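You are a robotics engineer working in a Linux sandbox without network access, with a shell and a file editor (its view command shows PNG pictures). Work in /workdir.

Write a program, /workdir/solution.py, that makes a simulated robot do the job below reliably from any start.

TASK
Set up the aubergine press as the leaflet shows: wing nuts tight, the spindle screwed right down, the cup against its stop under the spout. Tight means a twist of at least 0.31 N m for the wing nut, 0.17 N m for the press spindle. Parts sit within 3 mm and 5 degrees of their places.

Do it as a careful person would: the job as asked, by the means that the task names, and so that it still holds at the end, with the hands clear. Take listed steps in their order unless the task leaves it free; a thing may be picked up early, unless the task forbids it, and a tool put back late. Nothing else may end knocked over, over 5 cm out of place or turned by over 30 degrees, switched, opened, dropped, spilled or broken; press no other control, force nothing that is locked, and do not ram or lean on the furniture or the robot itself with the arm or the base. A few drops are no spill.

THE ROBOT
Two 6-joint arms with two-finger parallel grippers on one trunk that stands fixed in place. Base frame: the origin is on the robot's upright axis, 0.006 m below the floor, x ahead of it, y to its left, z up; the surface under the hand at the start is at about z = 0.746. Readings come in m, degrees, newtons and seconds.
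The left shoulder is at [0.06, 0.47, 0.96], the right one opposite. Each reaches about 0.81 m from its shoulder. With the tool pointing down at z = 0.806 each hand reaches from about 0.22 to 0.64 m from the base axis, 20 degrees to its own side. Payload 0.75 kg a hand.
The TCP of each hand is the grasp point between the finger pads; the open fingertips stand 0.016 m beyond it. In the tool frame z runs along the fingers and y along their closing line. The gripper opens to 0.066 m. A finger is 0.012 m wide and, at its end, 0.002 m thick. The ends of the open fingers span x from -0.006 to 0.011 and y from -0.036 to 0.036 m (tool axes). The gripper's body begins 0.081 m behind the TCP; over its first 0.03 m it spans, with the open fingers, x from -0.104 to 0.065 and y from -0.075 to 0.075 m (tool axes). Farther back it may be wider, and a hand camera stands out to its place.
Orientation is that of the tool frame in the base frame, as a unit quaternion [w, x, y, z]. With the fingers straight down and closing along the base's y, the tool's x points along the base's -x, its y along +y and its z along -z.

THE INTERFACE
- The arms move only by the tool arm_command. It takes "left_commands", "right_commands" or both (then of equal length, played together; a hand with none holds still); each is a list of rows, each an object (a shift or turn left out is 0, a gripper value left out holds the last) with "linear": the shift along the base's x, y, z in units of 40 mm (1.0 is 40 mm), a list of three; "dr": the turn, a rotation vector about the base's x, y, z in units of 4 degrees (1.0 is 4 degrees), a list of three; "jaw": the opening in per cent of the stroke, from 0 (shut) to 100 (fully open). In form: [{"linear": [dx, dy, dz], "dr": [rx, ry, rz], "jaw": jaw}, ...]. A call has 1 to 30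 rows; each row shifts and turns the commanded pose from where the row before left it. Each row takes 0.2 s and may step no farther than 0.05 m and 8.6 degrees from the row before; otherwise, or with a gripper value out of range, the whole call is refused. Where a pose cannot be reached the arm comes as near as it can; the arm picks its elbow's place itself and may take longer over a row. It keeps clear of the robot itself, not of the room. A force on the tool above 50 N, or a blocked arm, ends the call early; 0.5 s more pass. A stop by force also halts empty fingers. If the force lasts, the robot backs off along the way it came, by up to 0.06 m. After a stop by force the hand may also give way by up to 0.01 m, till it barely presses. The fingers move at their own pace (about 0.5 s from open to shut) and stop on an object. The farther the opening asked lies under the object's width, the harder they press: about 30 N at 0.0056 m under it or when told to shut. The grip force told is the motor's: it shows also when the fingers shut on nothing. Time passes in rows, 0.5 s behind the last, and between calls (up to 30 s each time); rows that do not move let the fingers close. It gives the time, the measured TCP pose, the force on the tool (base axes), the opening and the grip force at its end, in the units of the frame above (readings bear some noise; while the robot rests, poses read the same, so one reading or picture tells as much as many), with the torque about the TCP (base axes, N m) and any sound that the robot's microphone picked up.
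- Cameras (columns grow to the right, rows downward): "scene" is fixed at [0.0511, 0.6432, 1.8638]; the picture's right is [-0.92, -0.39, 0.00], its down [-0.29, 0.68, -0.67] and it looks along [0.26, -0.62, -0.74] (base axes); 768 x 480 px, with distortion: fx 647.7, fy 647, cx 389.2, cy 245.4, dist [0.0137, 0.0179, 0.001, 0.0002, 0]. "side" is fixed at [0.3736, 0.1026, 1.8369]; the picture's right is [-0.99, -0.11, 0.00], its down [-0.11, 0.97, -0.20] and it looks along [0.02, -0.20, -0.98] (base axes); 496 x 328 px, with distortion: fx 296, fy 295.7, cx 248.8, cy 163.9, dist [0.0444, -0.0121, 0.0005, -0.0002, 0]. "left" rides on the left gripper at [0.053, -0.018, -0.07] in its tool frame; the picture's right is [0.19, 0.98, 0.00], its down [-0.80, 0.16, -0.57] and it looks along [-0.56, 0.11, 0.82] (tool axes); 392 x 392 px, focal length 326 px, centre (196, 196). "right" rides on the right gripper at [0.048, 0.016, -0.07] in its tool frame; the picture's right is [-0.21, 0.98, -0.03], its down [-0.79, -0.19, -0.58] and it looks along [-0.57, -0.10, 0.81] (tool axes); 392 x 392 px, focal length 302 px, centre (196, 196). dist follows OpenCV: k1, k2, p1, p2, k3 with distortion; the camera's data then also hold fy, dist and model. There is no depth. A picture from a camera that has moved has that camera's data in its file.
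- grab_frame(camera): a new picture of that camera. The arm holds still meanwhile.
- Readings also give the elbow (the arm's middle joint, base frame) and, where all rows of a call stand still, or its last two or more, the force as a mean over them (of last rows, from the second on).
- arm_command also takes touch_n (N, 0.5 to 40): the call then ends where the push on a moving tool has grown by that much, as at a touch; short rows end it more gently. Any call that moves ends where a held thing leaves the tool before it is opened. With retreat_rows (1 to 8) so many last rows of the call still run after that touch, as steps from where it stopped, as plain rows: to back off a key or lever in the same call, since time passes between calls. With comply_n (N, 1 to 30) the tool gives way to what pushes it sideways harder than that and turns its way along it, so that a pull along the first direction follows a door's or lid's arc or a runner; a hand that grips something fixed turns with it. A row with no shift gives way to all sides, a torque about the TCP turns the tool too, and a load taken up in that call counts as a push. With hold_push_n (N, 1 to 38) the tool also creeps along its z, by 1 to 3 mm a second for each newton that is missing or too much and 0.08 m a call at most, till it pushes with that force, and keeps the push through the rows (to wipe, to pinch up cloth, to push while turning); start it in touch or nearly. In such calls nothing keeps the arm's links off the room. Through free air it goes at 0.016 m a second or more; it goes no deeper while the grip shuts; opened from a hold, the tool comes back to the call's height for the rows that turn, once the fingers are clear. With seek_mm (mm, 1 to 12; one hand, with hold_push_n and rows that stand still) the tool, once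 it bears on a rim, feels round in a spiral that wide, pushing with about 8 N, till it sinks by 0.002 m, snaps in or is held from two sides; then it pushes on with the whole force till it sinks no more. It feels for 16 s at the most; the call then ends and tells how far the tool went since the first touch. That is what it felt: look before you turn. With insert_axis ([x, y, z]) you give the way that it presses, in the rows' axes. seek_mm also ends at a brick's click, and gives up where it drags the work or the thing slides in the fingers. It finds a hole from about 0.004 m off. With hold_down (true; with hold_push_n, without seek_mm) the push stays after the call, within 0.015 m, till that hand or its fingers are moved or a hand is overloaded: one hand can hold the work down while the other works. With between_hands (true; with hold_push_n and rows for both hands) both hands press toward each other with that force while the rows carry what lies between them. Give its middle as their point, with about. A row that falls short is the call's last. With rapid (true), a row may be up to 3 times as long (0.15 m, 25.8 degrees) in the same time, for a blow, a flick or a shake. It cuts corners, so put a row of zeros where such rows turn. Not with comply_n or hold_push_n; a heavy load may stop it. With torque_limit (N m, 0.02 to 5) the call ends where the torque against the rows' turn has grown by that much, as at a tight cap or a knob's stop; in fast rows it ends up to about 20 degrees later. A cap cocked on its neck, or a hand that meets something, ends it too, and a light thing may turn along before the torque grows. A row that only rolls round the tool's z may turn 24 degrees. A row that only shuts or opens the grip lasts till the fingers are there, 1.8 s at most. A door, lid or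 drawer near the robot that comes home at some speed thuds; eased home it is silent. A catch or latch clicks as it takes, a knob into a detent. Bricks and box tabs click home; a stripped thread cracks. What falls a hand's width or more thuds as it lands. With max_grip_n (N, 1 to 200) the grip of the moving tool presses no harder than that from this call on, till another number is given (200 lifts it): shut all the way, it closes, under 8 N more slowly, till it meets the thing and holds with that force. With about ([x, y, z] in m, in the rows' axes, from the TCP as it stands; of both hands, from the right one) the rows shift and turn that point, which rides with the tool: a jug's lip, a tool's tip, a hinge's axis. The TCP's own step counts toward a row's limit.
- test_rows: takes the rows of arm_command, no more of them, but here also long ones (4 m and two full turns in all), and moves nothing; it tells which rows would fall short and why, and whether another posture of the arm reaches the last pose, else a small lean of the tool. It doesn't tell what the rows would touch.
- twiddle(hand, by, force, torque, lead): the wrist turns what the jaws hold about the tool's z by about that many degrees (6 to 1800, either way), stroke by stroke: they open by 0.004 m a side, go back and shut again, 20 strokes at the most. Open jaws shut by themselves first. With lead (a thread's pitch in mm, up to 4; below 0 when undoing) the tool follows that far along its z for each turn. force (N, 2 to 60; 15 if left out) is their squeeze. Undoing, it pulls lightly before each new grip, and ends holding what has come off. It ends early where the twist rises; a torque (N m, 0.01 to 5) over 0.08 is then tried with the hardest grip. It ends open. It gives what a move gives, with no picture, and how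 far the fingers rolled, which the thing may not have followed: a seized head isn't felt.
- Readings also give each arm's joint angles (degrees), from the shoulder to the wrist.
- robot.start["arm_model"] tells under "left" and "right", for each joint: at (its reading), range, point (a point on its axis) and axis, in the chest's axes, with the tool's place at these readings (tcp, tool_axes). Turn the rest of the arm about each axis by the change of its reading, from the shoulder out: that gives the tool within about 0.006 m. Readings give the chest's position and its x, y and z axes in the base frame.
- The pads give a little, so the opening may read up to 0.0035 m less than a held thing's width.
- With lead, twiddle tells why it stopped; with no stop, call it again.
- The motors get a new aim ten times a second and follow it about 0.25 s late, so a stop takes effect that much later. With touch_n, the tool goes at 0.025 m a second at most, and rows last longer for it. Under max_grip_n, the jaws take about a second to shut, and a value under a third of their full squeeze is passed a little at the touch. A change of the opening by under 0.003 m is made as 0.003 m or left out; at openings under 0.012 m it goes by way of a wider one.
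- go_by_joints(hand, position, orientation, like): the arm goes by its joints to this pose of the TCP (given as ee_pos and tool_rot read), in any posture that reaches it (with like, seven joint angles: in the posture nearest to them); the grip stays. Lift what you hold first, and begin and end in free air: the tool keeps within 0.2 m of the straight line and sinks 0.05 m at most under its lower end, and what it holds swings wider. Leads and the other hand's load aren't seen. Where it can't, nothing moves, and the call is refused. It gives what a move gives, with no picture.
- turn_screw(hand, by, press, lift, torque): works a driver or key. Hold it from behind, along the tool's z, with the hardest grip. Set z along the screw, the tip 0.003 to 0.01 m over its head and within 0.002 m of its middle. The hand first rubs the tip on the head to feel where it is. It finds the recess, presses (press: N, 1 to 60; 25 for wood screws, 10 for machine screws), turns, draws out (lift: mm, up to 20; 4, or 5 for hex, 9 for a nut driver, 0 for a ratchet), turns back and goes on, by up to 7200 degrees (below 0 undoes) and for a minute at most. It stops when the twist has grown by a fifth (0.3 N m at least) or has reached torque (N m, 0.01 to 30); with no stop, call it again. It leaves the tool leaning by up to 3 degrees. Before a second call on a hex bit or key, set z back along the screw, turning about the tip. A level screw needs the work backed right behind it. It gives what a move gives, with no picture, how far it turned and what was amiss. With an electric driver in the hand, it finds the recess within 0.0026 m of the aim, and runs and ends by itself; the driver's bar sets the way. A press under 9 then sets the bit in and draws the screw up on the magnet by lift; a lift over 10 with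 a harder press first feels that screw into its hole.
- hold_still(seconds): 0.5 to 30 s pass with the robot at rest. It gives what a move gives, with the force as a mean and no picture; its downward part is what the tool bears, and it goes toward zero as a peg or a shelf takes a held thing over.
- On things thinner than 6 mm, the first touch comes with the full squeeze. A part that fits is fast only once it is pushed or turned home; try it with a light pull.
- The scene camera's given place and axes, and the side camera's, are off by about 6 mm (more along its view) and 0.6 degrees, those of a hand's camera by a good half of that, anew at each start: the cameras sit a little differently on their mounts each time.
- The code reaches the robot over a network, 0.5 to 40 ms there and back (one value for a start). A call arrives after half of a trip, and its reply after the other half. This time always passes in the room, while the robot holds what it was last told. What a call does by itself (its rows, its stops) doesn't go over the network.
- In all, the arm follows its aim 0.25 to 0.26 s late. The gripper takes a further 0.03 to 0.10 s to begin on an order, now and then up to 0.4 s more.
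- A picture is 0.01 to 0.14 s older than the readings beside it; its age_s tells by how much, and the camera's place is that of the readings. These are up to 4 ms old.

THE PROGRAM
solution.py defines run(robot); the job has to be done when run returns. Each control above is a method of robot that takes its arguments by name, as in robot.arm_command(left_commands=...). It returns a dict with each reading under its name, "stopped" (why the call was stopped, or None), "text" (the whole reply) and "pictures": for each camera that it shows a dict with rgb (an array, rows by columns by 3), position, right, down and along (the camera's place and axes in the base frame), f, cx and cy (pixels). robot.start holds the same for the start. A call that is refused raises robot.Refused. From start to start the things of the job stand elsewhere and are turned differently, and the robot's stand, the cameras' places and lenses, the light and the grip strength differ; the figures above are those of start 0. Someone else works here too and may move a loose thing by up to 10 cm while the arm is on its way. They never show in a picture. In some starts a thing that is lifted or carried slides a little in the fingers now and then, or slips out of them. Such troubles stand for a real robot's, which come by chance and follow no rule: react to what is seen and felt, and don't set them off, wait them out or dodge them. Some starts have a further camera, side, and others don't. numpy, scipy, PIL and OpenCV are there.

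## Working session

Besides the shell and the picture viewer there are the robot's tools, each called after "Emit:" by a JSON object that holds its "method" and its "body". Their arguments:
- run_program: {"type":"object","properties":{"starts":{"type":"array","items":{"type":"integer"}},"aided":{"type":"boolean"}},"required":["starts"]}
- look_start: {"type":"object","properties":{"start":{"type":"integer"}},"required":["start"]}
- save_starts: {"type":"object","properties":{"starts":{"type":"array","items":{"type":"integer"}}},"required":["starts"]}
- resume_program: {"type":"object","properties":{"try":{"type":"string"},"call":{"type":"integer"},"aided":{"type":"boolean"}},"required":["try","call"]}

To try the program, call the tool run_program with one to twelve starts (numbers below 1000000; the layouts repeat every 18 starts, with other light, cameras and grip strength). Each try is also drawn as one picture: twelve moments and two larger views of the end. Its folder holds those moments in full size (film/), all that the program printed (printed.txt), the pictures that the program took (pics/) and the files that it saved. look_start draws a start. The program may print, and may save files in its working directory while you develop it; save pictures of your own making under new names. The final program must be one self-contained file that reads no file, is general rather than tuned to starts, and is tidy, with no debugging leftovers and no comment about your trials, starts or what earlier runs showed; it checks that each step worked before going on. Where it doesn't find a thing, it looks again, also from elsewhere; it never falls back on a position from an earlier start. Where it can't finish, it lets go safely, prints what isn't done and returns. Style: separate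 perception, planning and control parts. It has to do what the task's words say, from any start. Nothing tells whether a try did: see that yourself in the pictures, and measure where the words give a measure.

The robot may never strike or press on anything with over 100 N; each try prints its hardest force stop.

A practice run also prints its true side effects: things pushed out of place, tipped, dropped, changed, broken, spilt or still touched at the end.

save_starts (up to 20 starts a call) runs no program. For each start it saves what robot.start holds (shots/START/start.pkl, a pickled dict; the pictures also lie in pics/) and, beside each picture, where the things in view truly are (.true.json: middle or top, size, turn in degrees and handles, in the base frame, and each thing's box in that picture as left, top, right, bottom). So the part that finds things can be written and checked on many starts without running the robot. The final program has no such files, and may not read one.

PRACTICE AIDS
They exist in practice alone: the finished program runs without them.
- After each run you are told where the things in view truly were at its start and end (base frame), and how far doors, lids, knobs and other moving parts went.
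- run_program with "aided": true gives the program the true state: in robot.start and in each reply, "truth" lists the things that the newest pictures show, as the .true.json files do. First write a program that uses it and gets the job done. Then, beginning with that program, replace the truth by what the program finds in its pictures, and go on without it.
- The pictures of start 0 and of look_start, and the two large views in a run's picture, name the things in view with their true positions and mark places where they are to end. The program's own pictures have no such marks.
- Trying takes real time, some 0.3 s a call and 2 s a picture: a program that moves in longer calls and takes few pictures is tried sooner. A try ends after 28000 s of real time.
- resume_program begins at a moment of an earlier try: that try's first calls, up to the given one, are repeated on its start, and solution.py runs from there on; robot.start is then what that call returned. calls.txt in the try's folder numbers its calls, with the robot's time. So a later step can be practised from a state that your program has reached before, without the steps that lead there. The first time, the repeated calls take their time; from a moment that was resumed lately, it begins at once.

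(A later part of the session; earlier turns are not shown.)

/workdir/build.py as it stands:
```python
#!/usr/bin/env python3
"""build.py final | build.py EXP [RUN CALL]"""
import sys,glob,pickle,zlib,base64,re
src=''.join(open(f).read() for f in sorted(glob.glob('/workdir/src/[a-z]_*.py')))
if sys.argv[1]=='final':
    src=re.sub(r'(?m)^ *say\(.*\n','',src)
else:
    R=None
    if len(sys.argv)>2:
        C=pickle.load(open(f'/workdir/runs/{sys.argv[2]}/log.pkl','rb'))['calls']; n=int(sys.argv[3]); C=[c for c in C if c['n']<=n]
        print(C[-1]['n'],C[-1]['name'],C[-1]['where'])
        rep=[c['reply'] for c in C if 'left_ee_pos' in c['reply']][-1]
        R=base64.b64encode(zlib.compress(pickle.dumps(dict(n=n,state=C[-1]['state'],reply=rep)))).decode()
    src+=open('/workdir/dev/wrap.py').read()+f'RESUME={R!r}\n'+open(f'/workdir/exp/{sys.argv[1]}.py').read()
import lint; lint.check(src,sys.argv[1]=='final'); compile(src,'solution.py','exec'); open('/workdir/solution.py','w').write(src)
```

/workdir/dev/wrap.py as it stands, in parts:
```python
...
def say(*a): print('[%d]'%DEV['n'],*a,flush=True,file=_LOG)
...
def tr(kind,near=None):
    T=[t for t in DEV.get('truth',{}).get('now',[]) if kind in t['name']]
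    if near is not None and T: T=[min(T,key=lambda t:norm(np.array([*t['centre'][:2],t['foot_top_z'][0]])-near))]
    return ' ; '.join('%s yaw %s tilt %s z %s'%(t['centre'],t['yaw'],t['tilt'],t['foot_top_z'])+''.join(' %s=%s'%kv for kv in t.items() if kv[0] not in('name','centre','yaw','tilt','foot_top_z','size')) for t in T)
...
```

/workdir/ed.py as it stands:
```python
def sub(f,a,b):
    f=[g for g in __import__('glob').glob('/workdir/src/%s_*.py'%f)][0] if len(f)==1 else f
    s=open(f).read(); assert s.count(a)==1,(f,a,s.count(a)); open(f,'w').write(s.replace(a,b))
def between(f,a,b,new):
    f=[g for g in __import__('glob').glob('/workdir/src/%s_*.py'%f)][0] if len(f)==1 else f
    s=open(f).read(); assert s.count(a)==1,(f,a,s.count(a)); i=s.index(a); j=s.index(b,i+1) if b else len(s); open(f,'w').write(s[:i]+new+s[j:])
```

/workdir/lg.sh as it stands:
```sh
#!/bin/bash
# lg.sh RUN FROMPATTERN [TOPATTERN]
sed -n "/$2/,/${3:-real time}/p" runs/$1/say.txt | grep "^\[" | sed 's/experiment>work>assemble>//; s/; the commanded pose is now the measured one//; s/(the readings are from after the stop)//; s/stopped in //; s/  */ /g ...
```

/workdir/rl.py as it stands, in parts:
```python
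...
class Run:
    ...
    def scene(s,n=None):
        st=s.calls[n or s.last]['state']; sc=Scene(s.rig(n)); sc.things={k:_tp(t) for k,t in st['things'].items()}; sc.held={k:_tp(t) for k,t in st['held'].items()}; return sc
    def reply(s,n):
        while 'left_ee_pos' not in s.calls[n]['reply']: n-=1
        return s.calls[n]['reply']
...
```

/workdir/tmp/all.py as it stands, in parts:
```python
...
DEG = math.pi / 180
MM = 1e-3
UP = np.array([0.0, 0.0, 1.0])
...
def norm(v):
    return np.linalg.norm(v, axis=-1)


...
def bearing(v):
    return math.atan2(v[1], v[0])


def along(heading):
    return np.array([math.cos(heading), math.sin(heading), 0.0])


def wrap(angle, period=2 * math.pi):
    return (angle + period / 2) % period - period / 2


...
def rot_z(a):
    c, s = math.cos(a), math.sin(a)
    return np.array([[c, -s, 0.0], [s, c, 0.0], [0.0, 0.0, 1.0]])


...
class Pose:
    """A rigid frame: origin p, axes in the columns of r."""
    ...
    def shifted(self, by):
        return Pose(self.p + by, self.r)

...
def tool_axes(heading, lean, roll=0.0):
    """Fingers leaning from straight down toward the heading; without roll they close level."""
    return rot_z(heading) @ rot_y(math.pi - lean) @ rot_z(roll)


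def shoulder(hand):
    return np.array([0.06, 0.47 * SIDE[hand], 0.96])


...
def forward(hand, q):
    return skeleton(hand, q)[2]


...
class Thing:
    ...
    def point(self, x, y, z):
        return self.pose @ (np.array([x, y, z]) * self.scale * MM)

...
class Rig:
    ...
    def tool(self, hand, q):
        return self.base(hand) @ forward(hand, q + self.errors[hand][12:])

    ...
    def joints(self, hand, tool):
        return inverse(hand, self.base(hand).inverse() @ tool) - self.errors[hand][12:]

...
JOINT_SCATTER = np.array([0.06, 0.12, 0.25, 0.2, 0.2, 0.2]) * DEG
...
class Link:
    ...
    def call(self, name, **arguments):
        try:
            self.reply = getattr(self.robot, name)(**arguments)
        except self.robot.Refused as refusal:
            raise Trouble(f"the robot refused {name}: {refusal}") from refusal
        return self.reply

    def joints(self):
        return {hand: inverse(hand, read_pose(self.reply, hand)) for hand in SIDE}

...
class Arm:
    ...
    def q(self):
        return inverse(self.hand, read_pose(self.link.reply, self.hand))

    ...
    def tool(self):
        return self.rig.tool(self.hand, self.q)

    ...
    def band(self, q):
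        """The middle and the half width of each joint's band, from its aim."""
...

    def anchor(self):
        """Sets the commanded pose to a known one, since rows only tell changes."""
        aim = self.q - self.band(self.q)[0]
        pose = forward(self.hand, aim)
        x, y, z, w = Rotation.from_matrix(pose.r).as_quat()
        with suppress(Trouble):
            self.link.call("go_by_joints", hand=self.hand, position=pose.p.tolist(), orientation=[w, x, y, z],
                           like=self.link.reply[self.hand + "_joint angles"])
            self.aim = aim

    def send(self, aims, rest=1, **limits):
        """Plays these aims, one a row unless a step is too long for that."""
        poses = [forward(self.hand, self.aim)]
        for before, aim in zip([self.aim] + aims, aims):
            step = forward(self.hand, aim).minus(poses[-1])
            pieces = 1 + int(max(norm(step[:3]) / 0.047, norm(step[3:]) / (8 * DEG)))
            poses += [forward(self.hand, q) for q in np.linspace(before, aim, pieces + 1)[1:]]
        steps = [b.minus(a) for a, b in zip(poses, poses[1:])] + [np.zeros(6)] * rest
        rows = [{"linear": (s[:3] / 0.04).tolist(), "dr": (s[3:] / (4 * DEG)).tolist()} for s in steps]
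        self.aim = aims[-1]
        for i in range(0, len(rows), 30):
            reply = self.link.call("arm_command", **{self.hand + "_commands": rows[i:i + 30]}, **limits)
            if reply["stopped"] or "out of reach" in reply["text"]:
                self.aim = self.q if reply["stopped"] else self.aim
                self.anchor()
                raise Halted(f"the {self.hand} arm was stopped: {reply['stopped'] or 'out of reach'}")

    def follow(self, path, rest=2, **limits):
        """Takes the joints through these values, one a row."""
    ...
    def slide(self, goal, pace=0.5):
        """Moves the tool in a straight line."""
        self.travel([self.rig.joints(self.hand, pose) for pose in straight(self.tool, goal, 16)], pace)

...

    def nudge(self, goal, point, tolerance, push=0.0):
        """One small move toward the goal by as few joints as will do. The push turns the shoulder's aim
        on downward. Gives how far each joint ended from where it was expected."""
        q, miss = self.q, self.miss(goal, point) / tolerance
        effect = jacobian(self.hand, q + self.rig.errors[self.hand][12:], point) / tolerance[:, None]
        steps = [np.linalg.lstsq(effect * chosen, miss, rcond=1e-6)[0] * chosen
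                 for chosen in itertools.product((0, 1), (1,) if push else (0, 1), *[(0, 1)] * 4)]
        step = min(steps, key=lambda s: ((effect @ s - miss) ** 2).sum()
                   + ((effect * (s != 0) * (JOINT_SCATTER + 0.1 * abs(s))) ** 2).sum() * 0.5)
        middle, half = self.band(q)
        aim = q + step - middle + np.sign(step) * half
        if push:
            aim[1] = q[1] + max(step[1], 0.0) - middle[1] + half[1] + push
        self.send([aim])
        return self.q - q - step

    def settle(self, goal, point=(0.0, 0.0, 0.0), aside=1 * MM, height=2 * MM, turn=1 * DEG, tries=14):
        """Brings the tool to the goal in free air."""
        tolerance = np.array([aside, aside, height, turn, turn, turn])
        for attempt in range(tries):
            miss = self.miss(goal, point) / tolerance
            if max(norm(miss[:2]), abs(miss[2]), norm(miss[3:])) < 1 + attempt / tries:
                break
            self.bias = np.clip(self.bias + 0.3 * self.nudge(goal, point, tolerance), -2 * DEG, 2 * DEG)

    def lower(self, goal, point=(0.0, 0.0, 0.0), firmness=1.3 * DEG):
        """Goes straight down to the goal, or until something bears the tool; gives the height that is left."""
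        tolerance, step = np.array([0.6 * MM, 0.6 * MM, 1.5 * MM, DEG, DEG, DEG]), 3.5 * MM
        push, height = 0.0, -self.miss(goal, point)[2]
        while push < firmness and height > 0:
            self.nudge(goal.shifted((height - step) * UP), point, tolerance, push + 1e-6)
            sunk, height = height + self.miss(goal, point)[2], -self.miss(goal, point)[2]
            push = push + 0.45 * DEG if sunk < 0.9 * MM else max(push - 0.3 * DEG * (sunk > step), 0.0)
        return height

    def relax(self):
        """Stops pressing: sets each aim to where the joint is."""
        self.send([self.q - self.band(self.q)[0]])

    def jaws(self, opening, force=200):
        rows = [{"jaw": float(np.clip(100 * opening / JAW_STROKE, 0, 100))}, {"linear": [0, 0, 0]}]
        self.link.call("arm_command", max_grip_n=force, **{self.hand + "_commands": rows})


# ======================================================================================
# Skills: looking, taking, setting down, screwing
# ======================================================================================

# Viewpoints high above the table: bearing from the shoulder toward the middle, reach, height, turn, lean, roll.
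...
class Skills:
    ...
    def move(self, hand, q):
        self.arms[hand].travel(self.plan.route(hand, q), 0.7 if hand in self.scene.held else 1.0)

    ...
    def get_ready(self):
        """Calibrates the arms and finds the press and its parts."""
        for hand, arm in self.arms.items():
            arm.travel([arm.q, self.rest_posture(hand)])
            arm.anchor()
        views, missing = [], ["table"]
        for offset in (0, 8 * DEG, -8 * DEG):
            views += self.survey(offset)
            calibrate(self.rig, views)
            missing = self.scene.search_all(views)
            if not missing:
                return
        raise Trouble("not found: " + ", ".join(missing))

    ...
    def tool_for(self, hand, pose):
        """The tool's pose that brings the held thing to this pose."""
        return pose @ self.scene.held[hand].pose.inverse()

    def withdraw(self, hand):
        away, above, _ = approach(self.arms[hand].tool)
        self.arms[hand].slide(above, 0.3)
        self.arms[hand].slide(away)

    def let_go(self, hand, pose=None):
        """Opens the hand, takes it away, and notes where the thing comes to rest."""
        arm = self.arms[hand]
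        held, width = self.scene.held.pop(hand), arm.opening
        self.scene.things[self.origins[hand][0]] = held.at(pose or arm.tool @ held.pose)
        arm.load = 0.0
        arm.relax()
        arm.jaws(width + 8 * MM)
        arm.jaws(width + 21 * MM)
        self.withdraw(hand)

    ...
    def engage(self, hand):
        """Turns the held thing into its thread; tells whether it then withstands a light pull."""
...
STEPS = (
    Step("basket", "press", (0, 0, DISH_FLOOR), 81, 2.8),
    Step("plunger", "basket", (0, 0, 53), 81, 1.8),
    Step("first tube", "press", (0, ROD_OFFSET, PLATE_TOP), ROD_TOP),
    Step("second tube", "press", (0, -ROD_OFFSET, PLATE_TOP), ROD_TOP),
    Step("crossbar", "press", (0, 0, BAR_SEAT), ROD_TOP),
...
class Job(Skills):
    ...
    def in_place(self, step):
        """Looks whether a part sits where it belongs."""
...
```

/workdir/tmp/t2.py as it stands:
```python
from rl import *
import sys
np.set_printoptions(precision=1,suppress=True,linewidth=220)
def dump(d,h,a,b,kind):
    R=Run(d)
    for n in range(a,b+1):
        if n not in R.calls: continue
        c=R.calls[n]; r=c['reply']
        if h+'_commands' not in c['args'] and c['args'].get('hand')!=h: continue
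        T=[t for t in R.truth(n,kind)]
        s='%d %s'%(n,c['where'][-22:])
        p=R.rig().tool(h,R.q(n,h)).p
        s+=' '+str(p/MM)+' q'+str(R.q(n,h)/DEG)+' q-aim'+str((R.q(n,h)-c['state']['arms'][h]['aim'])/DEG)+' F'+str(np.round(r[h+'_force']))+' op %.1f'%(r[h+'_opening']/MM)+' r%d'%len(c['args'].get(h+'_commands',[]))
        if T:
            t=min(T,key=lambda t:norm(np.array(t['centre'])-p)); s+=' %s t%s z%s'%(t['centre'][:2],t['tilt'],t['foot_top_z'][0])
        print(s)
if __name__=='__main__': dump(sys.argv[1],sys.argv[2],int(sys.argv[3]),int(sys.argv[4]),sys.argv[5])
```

```bash
cd /workdir && ./lg.sh 014_start16 "= second tube" "= crossbar" | grep -v fit# | cut -c1-170 ; ./lg.sh 014_start6 "= crossbar" "= first nut" | grep -v fit# | cut -c1-170;  ./lg.sh 014_start12 "= crossbar" "= first nut" | grep -v fit# | cut -c1-170; ./py tmp/t2.py 014_start12 right 393 408 crossbar | cut -c1-190
```

```text
[212] ===== second tube clock 441
[212] LEG second tube right 0.18 lean 50 cant 0 ((0, 0, 140), 0)
[224] opening 18.8 for 20.1
[225] STOPPED row 10 (right hand): the held thing left the tool bring>take>lift>slide>travel>follow
[226] MISHAP the right arm was stopped: row 10 (right hand): the held thing left the tool
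[240] LEG second tube right 0.17 lean 50 cant 0 ((0, 0, 140), 0)
[252] opening 18.2 for 20.1
[253] load 0.0 [0.58, -0.37, 0.892] yaw -89.0 tilt 0 z [0.812, 0.971]
[277] left -0.9 [0.553, -0.164, 0.831] yaw -73.0 tilt 0 z [0.752, 0.911]
[287] CHECK second tube [ 0.55 -0.53 -0.37] tilt 0.2 [0.553, -0.165, 0.831] yaw -73.0 tilt 0 z [0.752, 0.911]
[287] ===== crossbar clock 585
[327] ===== crossbar clock 643
[327] LEG crossbar right 1.75 lean 49 cant 0 ((-28, 0, 9), 0)
[343] opening 34.2 for 34.0
[345] load 3.5 [0.428, -0.278, 0.782] yaw -70.0 tilt 0 z [0.772, 0.792]
[347] STOPPED row 6 (right hand): the held thing left the tool bring>insert>move>travel>follow
[348] MISHAP the right arm was stopped: row 6 (right hand): the held thing left the tool
[362] LEG crossbar right 1.74 lean 49 cant 0 ((-28, 0, 9), 0)
[378] opening 34.2 for 34.0
[379] load 1.7 [0.44, -0.261, 0.775] yaw -68.0 tilt 1 z [0.766, 0.785]
[396] left 0.0 [0.558, -0.012, 0.92] yaw -90.0 tilt 0 z [0.911, 0.93]
[406] CHECK crossbar [ 0.05 0.8 -0.28] tilt 0.2 [0.558, -0.012, 0.92] yaw -90.0 tilt 0 z [0.911, 0.929]
[406] ===== first nut clock 788
[387] ===== crossbar clock 754
[387] LEG crossbar right 0.81 lean 44 cant 0 ((0, 0, 9), 0)
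[406] STOPPED row 2 (right hand): the force on the tool passed its limit at 50 N bring>take>reach>settle>nudge
[407] MISHAP the right arm was stopped: row 2 (right hand): the force on the tool passed its limit at 50 N 
[410] LEG crossbar right 0.81 lean 44 cant 0 ((0, 0, 9), 0)
[421] LEG crossbar right 0.74 lean 44 cant 0 ((0, 0, 9), 0)
[439] opening 31.1 for 31.0
[440] load 1.6 [0.377, -0.45, 0.78] yaw -108.0 tilt 1 z [0.772, 0.789]
[460] left -0.3 [0.564, -0.06, 0.908] yaw 82.0 tilt 0 z [0.9, 0.917]
[470] CHECK crossbar [ 0.8 0.56 -0.02] tilt 0.2 [0.564, -0.06, 0.908] yaw 82.0 tilt 0 z [0.9, 0.917]
[470] ===== first nut clock 909
394 >bring>take>reach>jaws [ 391.9 -347.6  819.6] q[ 35.2  34.6  97.1 -26.8  79.8 153.2] q-aim[-0.5  0.7 -0.9 -0.3 -0.6 -1. ] F[-2. -0.  4.] op 53.9 r2 [0.382, -0.374] t0 z0.741
395 ch>slide>travel>follow [ 383.2 -373.3  791.4] q[ 34.2  39.1  99.4 -30.3  78.9 155.8] q-aim[-0.3  0.6 -0.9 -0.2 -0.4 -1. ] F[2. 3. 5.] op 53.9 r9 [0.386, -0.446] t0 z0.741
396 ake>reach>settle>nudge [ 383.6 -373.4  791.1] q[ 34.1  39.1  99.4 -30.3  78.7 155.9] q-aim[-0.4  1.7 -0.6 -0.4 -0.4 -0.6] F[ 1.  2. -1.] op 53.9 r2 [0.386, -0.446] t0 z0.741
397 ake>reach>settle>nudge [ 383.5 -372.2  790.4] q[ 34.2  39.1  99.3 -30.1  78.6 155.8] q-aim[-0.5  1.7 -0.7 -0.6 -0.5 -0.5] F[ 8.  4. -3.] op 53.9 r2 [0.386, -0.446] t0 z0.741
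398 ake>reach>settle>nudge [ 381.9 -371.3  789.5] q[ 34.1  39.2  99.3 -29.5  78.6 155.3] q-aim[-0.3  1.7 -0.6 -0.4 -0.9 -0.7] F[-0. -1. -3.] op 53.9 r2 [0.386, -0.446] t0 z0.741
399 ch>slide>travel>follow [ 383.4 -370.7  771.8] q[ 34.2  42.   98.4 -29.9  77.  157.5] q-aim[-0.3 -0.2 -0.3 -0.8  0.6  0.1] F[-6. -4. 16.] op 53.9 r11 [0.387, -0.446] t0 z0.741
400 ake>reach>settle>nudge [ 383.8 -370.7  771.6] q[ 34.2  41.9  98.5 -29.9  76.8 157.6] q-aim[-0.2 -0.6 -0.6 -0.8  0.5  0.4] F[-3.  0. 19.] op 53.6 r2 [0.387, -0.446] t0 z0.741
401 ake>reach>settle>nudge [ 383.9 -370.7  771.4] q[ 34.2  41.9  98.5 -29.9  76.7 157.6] q-aim[-0.2 -0.9 -0.6 -1.1  0.9  0.8] F[-4.  0. 24.] op 53.6 r2 [0.387, -0.446] t0 z0.741
402 ake>reach>settle>nudge [ 383.9 -370.9  771.2] q[ 34.2  42.   98.5 -30.1  76.8 157.7] q-aim[-0.1 -1.3 -0.6 -1.5  1.2  1.2] F[-10.  -4.  28.] op 53.6 r2 [0.387, -0.446] t0 z0.741
403 ake>reach>settle>nudge [ 384.  -371.   771.1] q[ 34.1  41.9  98.6 -30.   76.6 157.7] q-aim[-0.1 -1.7 -0.6 -1.7  1.4  1.6] F[-6. -1. 33.] op 53.6 r2 [0.387, -0.446] t0 z0.741
404 ake>reach>settle>nudge [ 384.1 -370.9  771. ] q[ 34.1  41.9  98.6 -30.   76.6 157.7] q-aim[-0.3 -2.1 -0.6 -1.8  1.7  1.9] F[-13.  -8.  40.] op 53.6 r2 [0.387, -0.446] t0 z0.741
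405 ake>reach>settle>nudge [ 384.3 -371.   770.9] q[ 34.1  42.   98.5 -30.   76.6 157.6] q-aim[-0.4 -2.5 -0.6 -2.   2.   2.2] F[-12.  -6.  43.] op 53.6 r2 [0.387, -0.446] t0 z0.741
406 ake>reach>settle>nudge [ 384.9 -370.9  771.6] q[ 34.1  42.   98.4 -30.1  76.8 157.7] q-aim[-0.4 -2.9 -0.8 -2.3  2.5  2.7] F[0. 2. 5.] op 53.9 r2 [0.388, -0.446] t0 z0.741
407 ch>settle>nudge>anchor [ 384.7 -370.8  771.1] q[ 34.2  42.   98.5 -30.2  76.6 157.9] q-aim[ 0.1  0.   0.1 -0.1 -0.2  0.2] F[12.  6. 18.] op 54.2 r0 [0.388, -0.446] t0 z0.741
408 ssemble>make_safe>jaws [ 383.6 -370.2  771.4] q[ 34.3  41.9  98.6 -29.9  76.7 157.9] q-aim[-0.2 -0.7 -0.4 -1.2  1.   1.4] F[ 1. -1. 19.] op 66.1 r2 [0.392, -0.447] t0 z0.741
```

```bash
cd /workdir && cp -r src src_v14 && python3 - <<'E'
from ed import *
between('g','    def anchor(self):','    def send(',"""    def relax(self):
        \"\"\"Sets each aim to where the joint is, so that the arm neither presses nor creeps. Rows only tell changes
        and their errors add up, so the aim is given outright.\"\"\"
        self.bias = np.zeros(6)
        aim = self.q - self.band(self.q)[0]
        pose = forward(self.hand, aim)
        x, y, z, w = Rotation.from_matrix(pose.r).as_quat()
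        with suppress(Trouble):
            self.link.call("go_by_joints", hand=self.hand, position=pose.p.tolist(), orientation=[w, x, y, z],
                           like=self.link.reply[self.hand + "_joint angles"])
            self.aim = aim

""")
between('g','    def relax(self):\n        """Stops pressing','    def jaws(','')
sub('g','                self.anchor()\n','                self.relax()\n')
sub('h','            arm.anchor()\n','            arm.relax()\n')
between('g','        steps = [np.linalg.lstsq','    def lower(',"""        steps = [np.linalg.lstsq(effect * chosen, miss, rcond=1e-6)[0] * chosen
                 for chosen in itertools.product((0, 1), repeat=6)]
        step = min((s for s in steps if push is None or s[1] >= 0), key=lambda s: ((effect @ s - miss) ** 2).sum()
                   + ((effect * (s != 0) * (JOINT_SCATTER + 0.1 * abs(s))) ** 2).sum() * 0.5)
        middle, half = self.band(q)
        aim = q + step - middle + np.sign(step) * half
        if push is not None:
            aim[1] = q[1] + step[1] - middle[1] + half[1] + push
        with suppress(Halted):  # near full stretch the joints' friction alone can read as an overload
            self.send([aim])
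        return self.q - q - step

    def settle(self, goal, point=(0.0, 0.0, 0.0), aside=1 * MM, height=2 * MM, turn=1 * DEG, tries=12):
        \"\"\"Brings the tool to the goal in free air; tells whether it came near.\"\"\"
        tolerance = np.array([aside, aside, height, turn, turn, turn])
        for attempt in range(tries + 1):
            miss = self.miss(goal, point) / tolerance
            worst = max(norm(miss[:2]), abs(miss[2]), norm(miss[3:]))
            if worst < 1 + attempt / tries or attempt == tries:
                return worst < 4
            self.bias = np.clip(self.bias + 0.25 * self.nudge(goal, point, tolerance), -0.7 * DEG, 0.7 * DEG)

""")
sub('g','tolerance, push=0.0):','tolerance, push=None):')
sub('g','tolerance, push + 1e-6)','tolerance, push)')
E
cat > exp/s1.py <<'E'
def tip_angle(a,axis,pt): return bearing(a.tool@pt-axis)
def experiment(j):
    h='left'; a=j.arms[h]; a.load=0; things=j.scene.things; step=STEPS[5]
    a.relax()
    held=j.scene.held[h]; point=held.pose.p
    pose=Pose(things['press'].point(*step.point),rot_z((a.tool@held.pose).yaw)); goal=j.tool_for(h,pose)
    a.slide(goal.shifted(16*MM*UP),0.3); a.relax()
    a.settle(goal.shifted(12*MM*UP),point,aside=1*MM,height=4*MM)
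    say('settled',a.miss(goal,point)[:3]/MM,tr('nut',pose.p))
    say(a.lower(goal.shifted(-10*MM*UP),point)/MM-10,tr('nut',pose.p))
    say(j.engage(h))
    j.let_go(h,Pose(pose.p,rot_z((a.tool@held.pose).yaw)))
    say(j.in_place(step))
    nut=things['first nut']; axis=nut.pose.p.copy(); pt=np.array([3,0,13])*MM
    a.jaws(0.0)
    axes=tool_axes(bearing(axis-shoulder(h)),48*DEG)
    def at(ang,sunk=0): return Pose(axis+nut.scale*MM*(18*along(ang)+15*UP)-sunk*UP-axes@pt,axes)
    ang=nut.pose.yaw+90*DEG
    say([ (j.rig.joints(h,at(t))/DEG) for t in (0,1,2,3,4,5)])
    j.move(h,j.rig.joints(h,at(ang).shifted(0.025*UP))); a.relax(); a.slide(at(ang),0.3)
    turned=0; stuck=0
    for i in range(36):
        ang=tip_angle(a,axis,pt); sunk=turned/2/math.pi*1.25*MM*nut.scale
        try: a.follow([j.rig.joints(h,at(ang-k*18*DEG,sunk)) for k in range(1,6)],1)
        except Halted as e: say(e)
        d=wrap(ang-tip_angle(a,axis,pt)); turned+=d; p=a.tool@pt-axis
        say('stir %.0f r %.1f z %.1f at %.0f'%(d/DEG,norm(p[:2])/MM,(p[2]+sunk)/MM,(ang-d)/DEG),tr('nut',axis),np.round(j.link.reply[h+'_force']))
        if d<45*DEG: break
    a.relax(); j.withdraw(h); say('turned',turned/DEG,tr('nut',axis))
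E
python3 build.py s1 014_start12 497
```

```text
497 arm_command experiment>work>assemble>bring>insert>measure>park>move>travel>follow
ATTR? {'_replace', 'pt', 'detectAndCompute'}
```

Emit:
{"method": "resume_program", "body": {"try": "014_start12", "call": 497, "aided": true}}

```text
start 12: the program ran to its end; ended at 1070 s after 46 calls; force stops 0; side effects: none; picture: runs/016_start12/film.png
truly, at the start (base frame, m): press basket middle [0.491, 0.196, 0.778], turned -65.0 degrees; wooden plunger middle [0.702, 0.18, 0.762], turned -96.0 degrees; spacer tube middle [0.571, -0.245, 0.843], turned -167.0 degrees; spacer tube middle [0.576, -0.282, 0.843], turned 90.0 degrees; crossbar middle [0.382, -0.374, 0.749], turned -109.0 degrees; drip cup middle [0.576, 0.215, 0.76], turned -67.0 degrees; wing nut middle [0.497, 0.328, 0.752], turned -96.0 degrees; wing nut middle [0.636, 0.302, 0.752], turned -158.0 degrees; press spindle middle [0.615, -0.358, 0.79], turned 150.0 degrees; peg block middle [0.601, -0.305, 0.766], turned -75.0 degrees
truly, at the end (base frame, m): press basket middle [0.563, -0.061, 0.845], turned -131.0 degrees; wooden plunger middle [0.562, -0.062, 0.877], turned -83.0 degrees; spacer tube middle [0.552, -0.142, 0.828], turned -155.0 degrees; spacer tube middle [0.575, 0.022, 0.828], turned 114.0 degrees; crossbar middle [0.564, -0.06, 0.908], turned 82.0 degrees; drip cup middle [0.576, 0.215, 0.76], turned -67.0 degrees; wing nut middle [0.575, 0.022, 0.928], turned 112.0 degrees; wing nut middle [0.636, 0.302, 0.752], turned -158.0 degrees; press spindle middle [0.615, -0.358, 0.79], turned 150.0 degrees; press leaflet middle [0.846, -0.174, 0.876], turned -89.0 degrees; peg block middle [0.601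, -0.305, 0.766], turned -75.0 degrees
```

```bash
cd /workdir; cat runs/016_start12/say.txt | sed 's/  */ /g' | cut -c1-250
```

```text
[503] settled [ -0.14 -0.72 -11.03] [0.575, 0.023, 0.942] yaw -38.0 tilt 1 z [0.931, 0.952]
[508] -1.0560396985380613 [0.575, 0.022, 0.93] yaw -48.0 tilt 0 z [0.919, 0.94]
[510] engage -40 risen 0.4 [0.575, 0.022, 0.93] yaw -88.0 tilt 0 z [0.919, 0.94] ; [0.636, 0.302, 0.752] yaw -158.0 tilt 0 z [0.741, 0.762] 0.0154
[511] True
[521] fit#0 press [519, 521] q0.79 n241 d [ 0.79 -0.11 0.09] [0. 0. 0.04]
[521] fit#1 nut [519, 521] q0.75 n269 d [ 0.62 -0.25 -1.3 ] [ -0.65 0.81 -10.29]
[521] CHECK first nut [-0.11 -0.15 -1.39] tilt 1.0 [0.575, 0.022, 0.93] yaw -88.0 tilt 0 z [0.919, 0.94]
[521] True
[522] [array([40.8 , 41.75, 61.42, -0.86, 27.59, 0.41]), array([40.18, 38.43, 67.45, 0.24, 24.89, -1.01]), array([41.22, 35.77, 72.23, -1.49, 22.76, 1.23]), array([42.98, 36.06, 71.74, -4.66, 23.01, 5.3 ]), array([43.76, 39.05, 66.38, -5.68, 25.42, 6
[526] stir 58 r 12.7 z 17.9 at -60 [0.575, 0.022, 0.93] yaw -96.0 tilt 0 z [0.919, 0.94] [ 23. -17. -0.]
[527] stir 106 r 9.4 z 17.5 at -165 [0.575, 0.022, 0.929] yaw -142.0 tilt 0 z [0.919, 0.94] [ 18. -14. 0.]
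[528] stir 88 r 17.3 z 12.8 at -253 [0.575, 0.022, 0.929] yaw -142.0 tilt 0 z [0.919, 0.94] [-17. 14. -1.]
[529] stir 82 r 17.9 z 12.1 at 25 [0.575, 0.022, 0.929] yaw -177.0 tilt 0 z [0.919, 0.94] [-18. 17. -0.]
[530] stir 50 r 15.9 z 13.2 at -25 [0.575, 0.022, 0.929] yaw 129.0 tilt 0 z [0.919, 0.94] [14. -9. -3.]
[531] stir 58 r 8.0 z 18.3 at -83 [0.575, 0.022, 0.929] yaw 88.0 tilt 0 z [0.918, 0.94] [ 21. -16. 0.]
[532] stir 91 r 16.5 z 15.7 at -173 [0.575, 0.022, 0.929] yaw 83.0 tilt 0 z [0.918, 0.939] [ 17. -17. -1.]
[533] stir 85 r 14.6 z 11.0 at -259 [0.575, 0.022, 0.929] yaw 66.0 tilt 0 z [0.918, 0.939] [-17. 12. -1.]
[534] stir 82 r 18.3 z 11.1 at 19 [0.575, 0.022, 0.929] yaw 0.0 tilt 0 z [0.918, 0.939] [-19. 18. -2.]
[535] stir 50 r 14.5 z 15.1 at -31 [0.575, 0.022, 0.929] yaw -58.0 tilt 0 z [0.918, 0.939] [ 25. -16. -2.]
[536] stir 71 r 8.9 z 21.0 at -102 [0.575, 0.022, 0.928] yaw -97.0 tilt 0 z [0.918, 0.939] [ 19. -13. 2.]
[537] stir 88 r 15.4 z 14.7 at -189 [0.575, 0.022, 0.928] yaw -97.0 tilt 0 z [0.918, 0.939] [ 17. -17. -0.]
[538] stir 87 r 16.8 z 11.5 at 84 [0.575, 0.022, 0.928] yaw -126.0 tilt 0 z [0.918, 0.939] [-18. 14. -1.]
[539] stir 79 r 18.3 z 11.7 at 4 [0.575, 0.022, 0.928] yaw 165.0 tilt 0 z [0.918, 0.939] [-19. 19. -2.]
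[540] stir 42 r 13.1 z 16.0 at -37 [0.575, 0.022, 0.928] yaw 113.0 tilt 0 z [0.917, 0.938] [ 24. -16. -1.]
[543] turned 1115.6127711829354 [0.575, 0.022, 0.928] yaw 112.0 tilt 0 z [0.917, 0.938]
[543] real time 71 s, cpu 1 s
```

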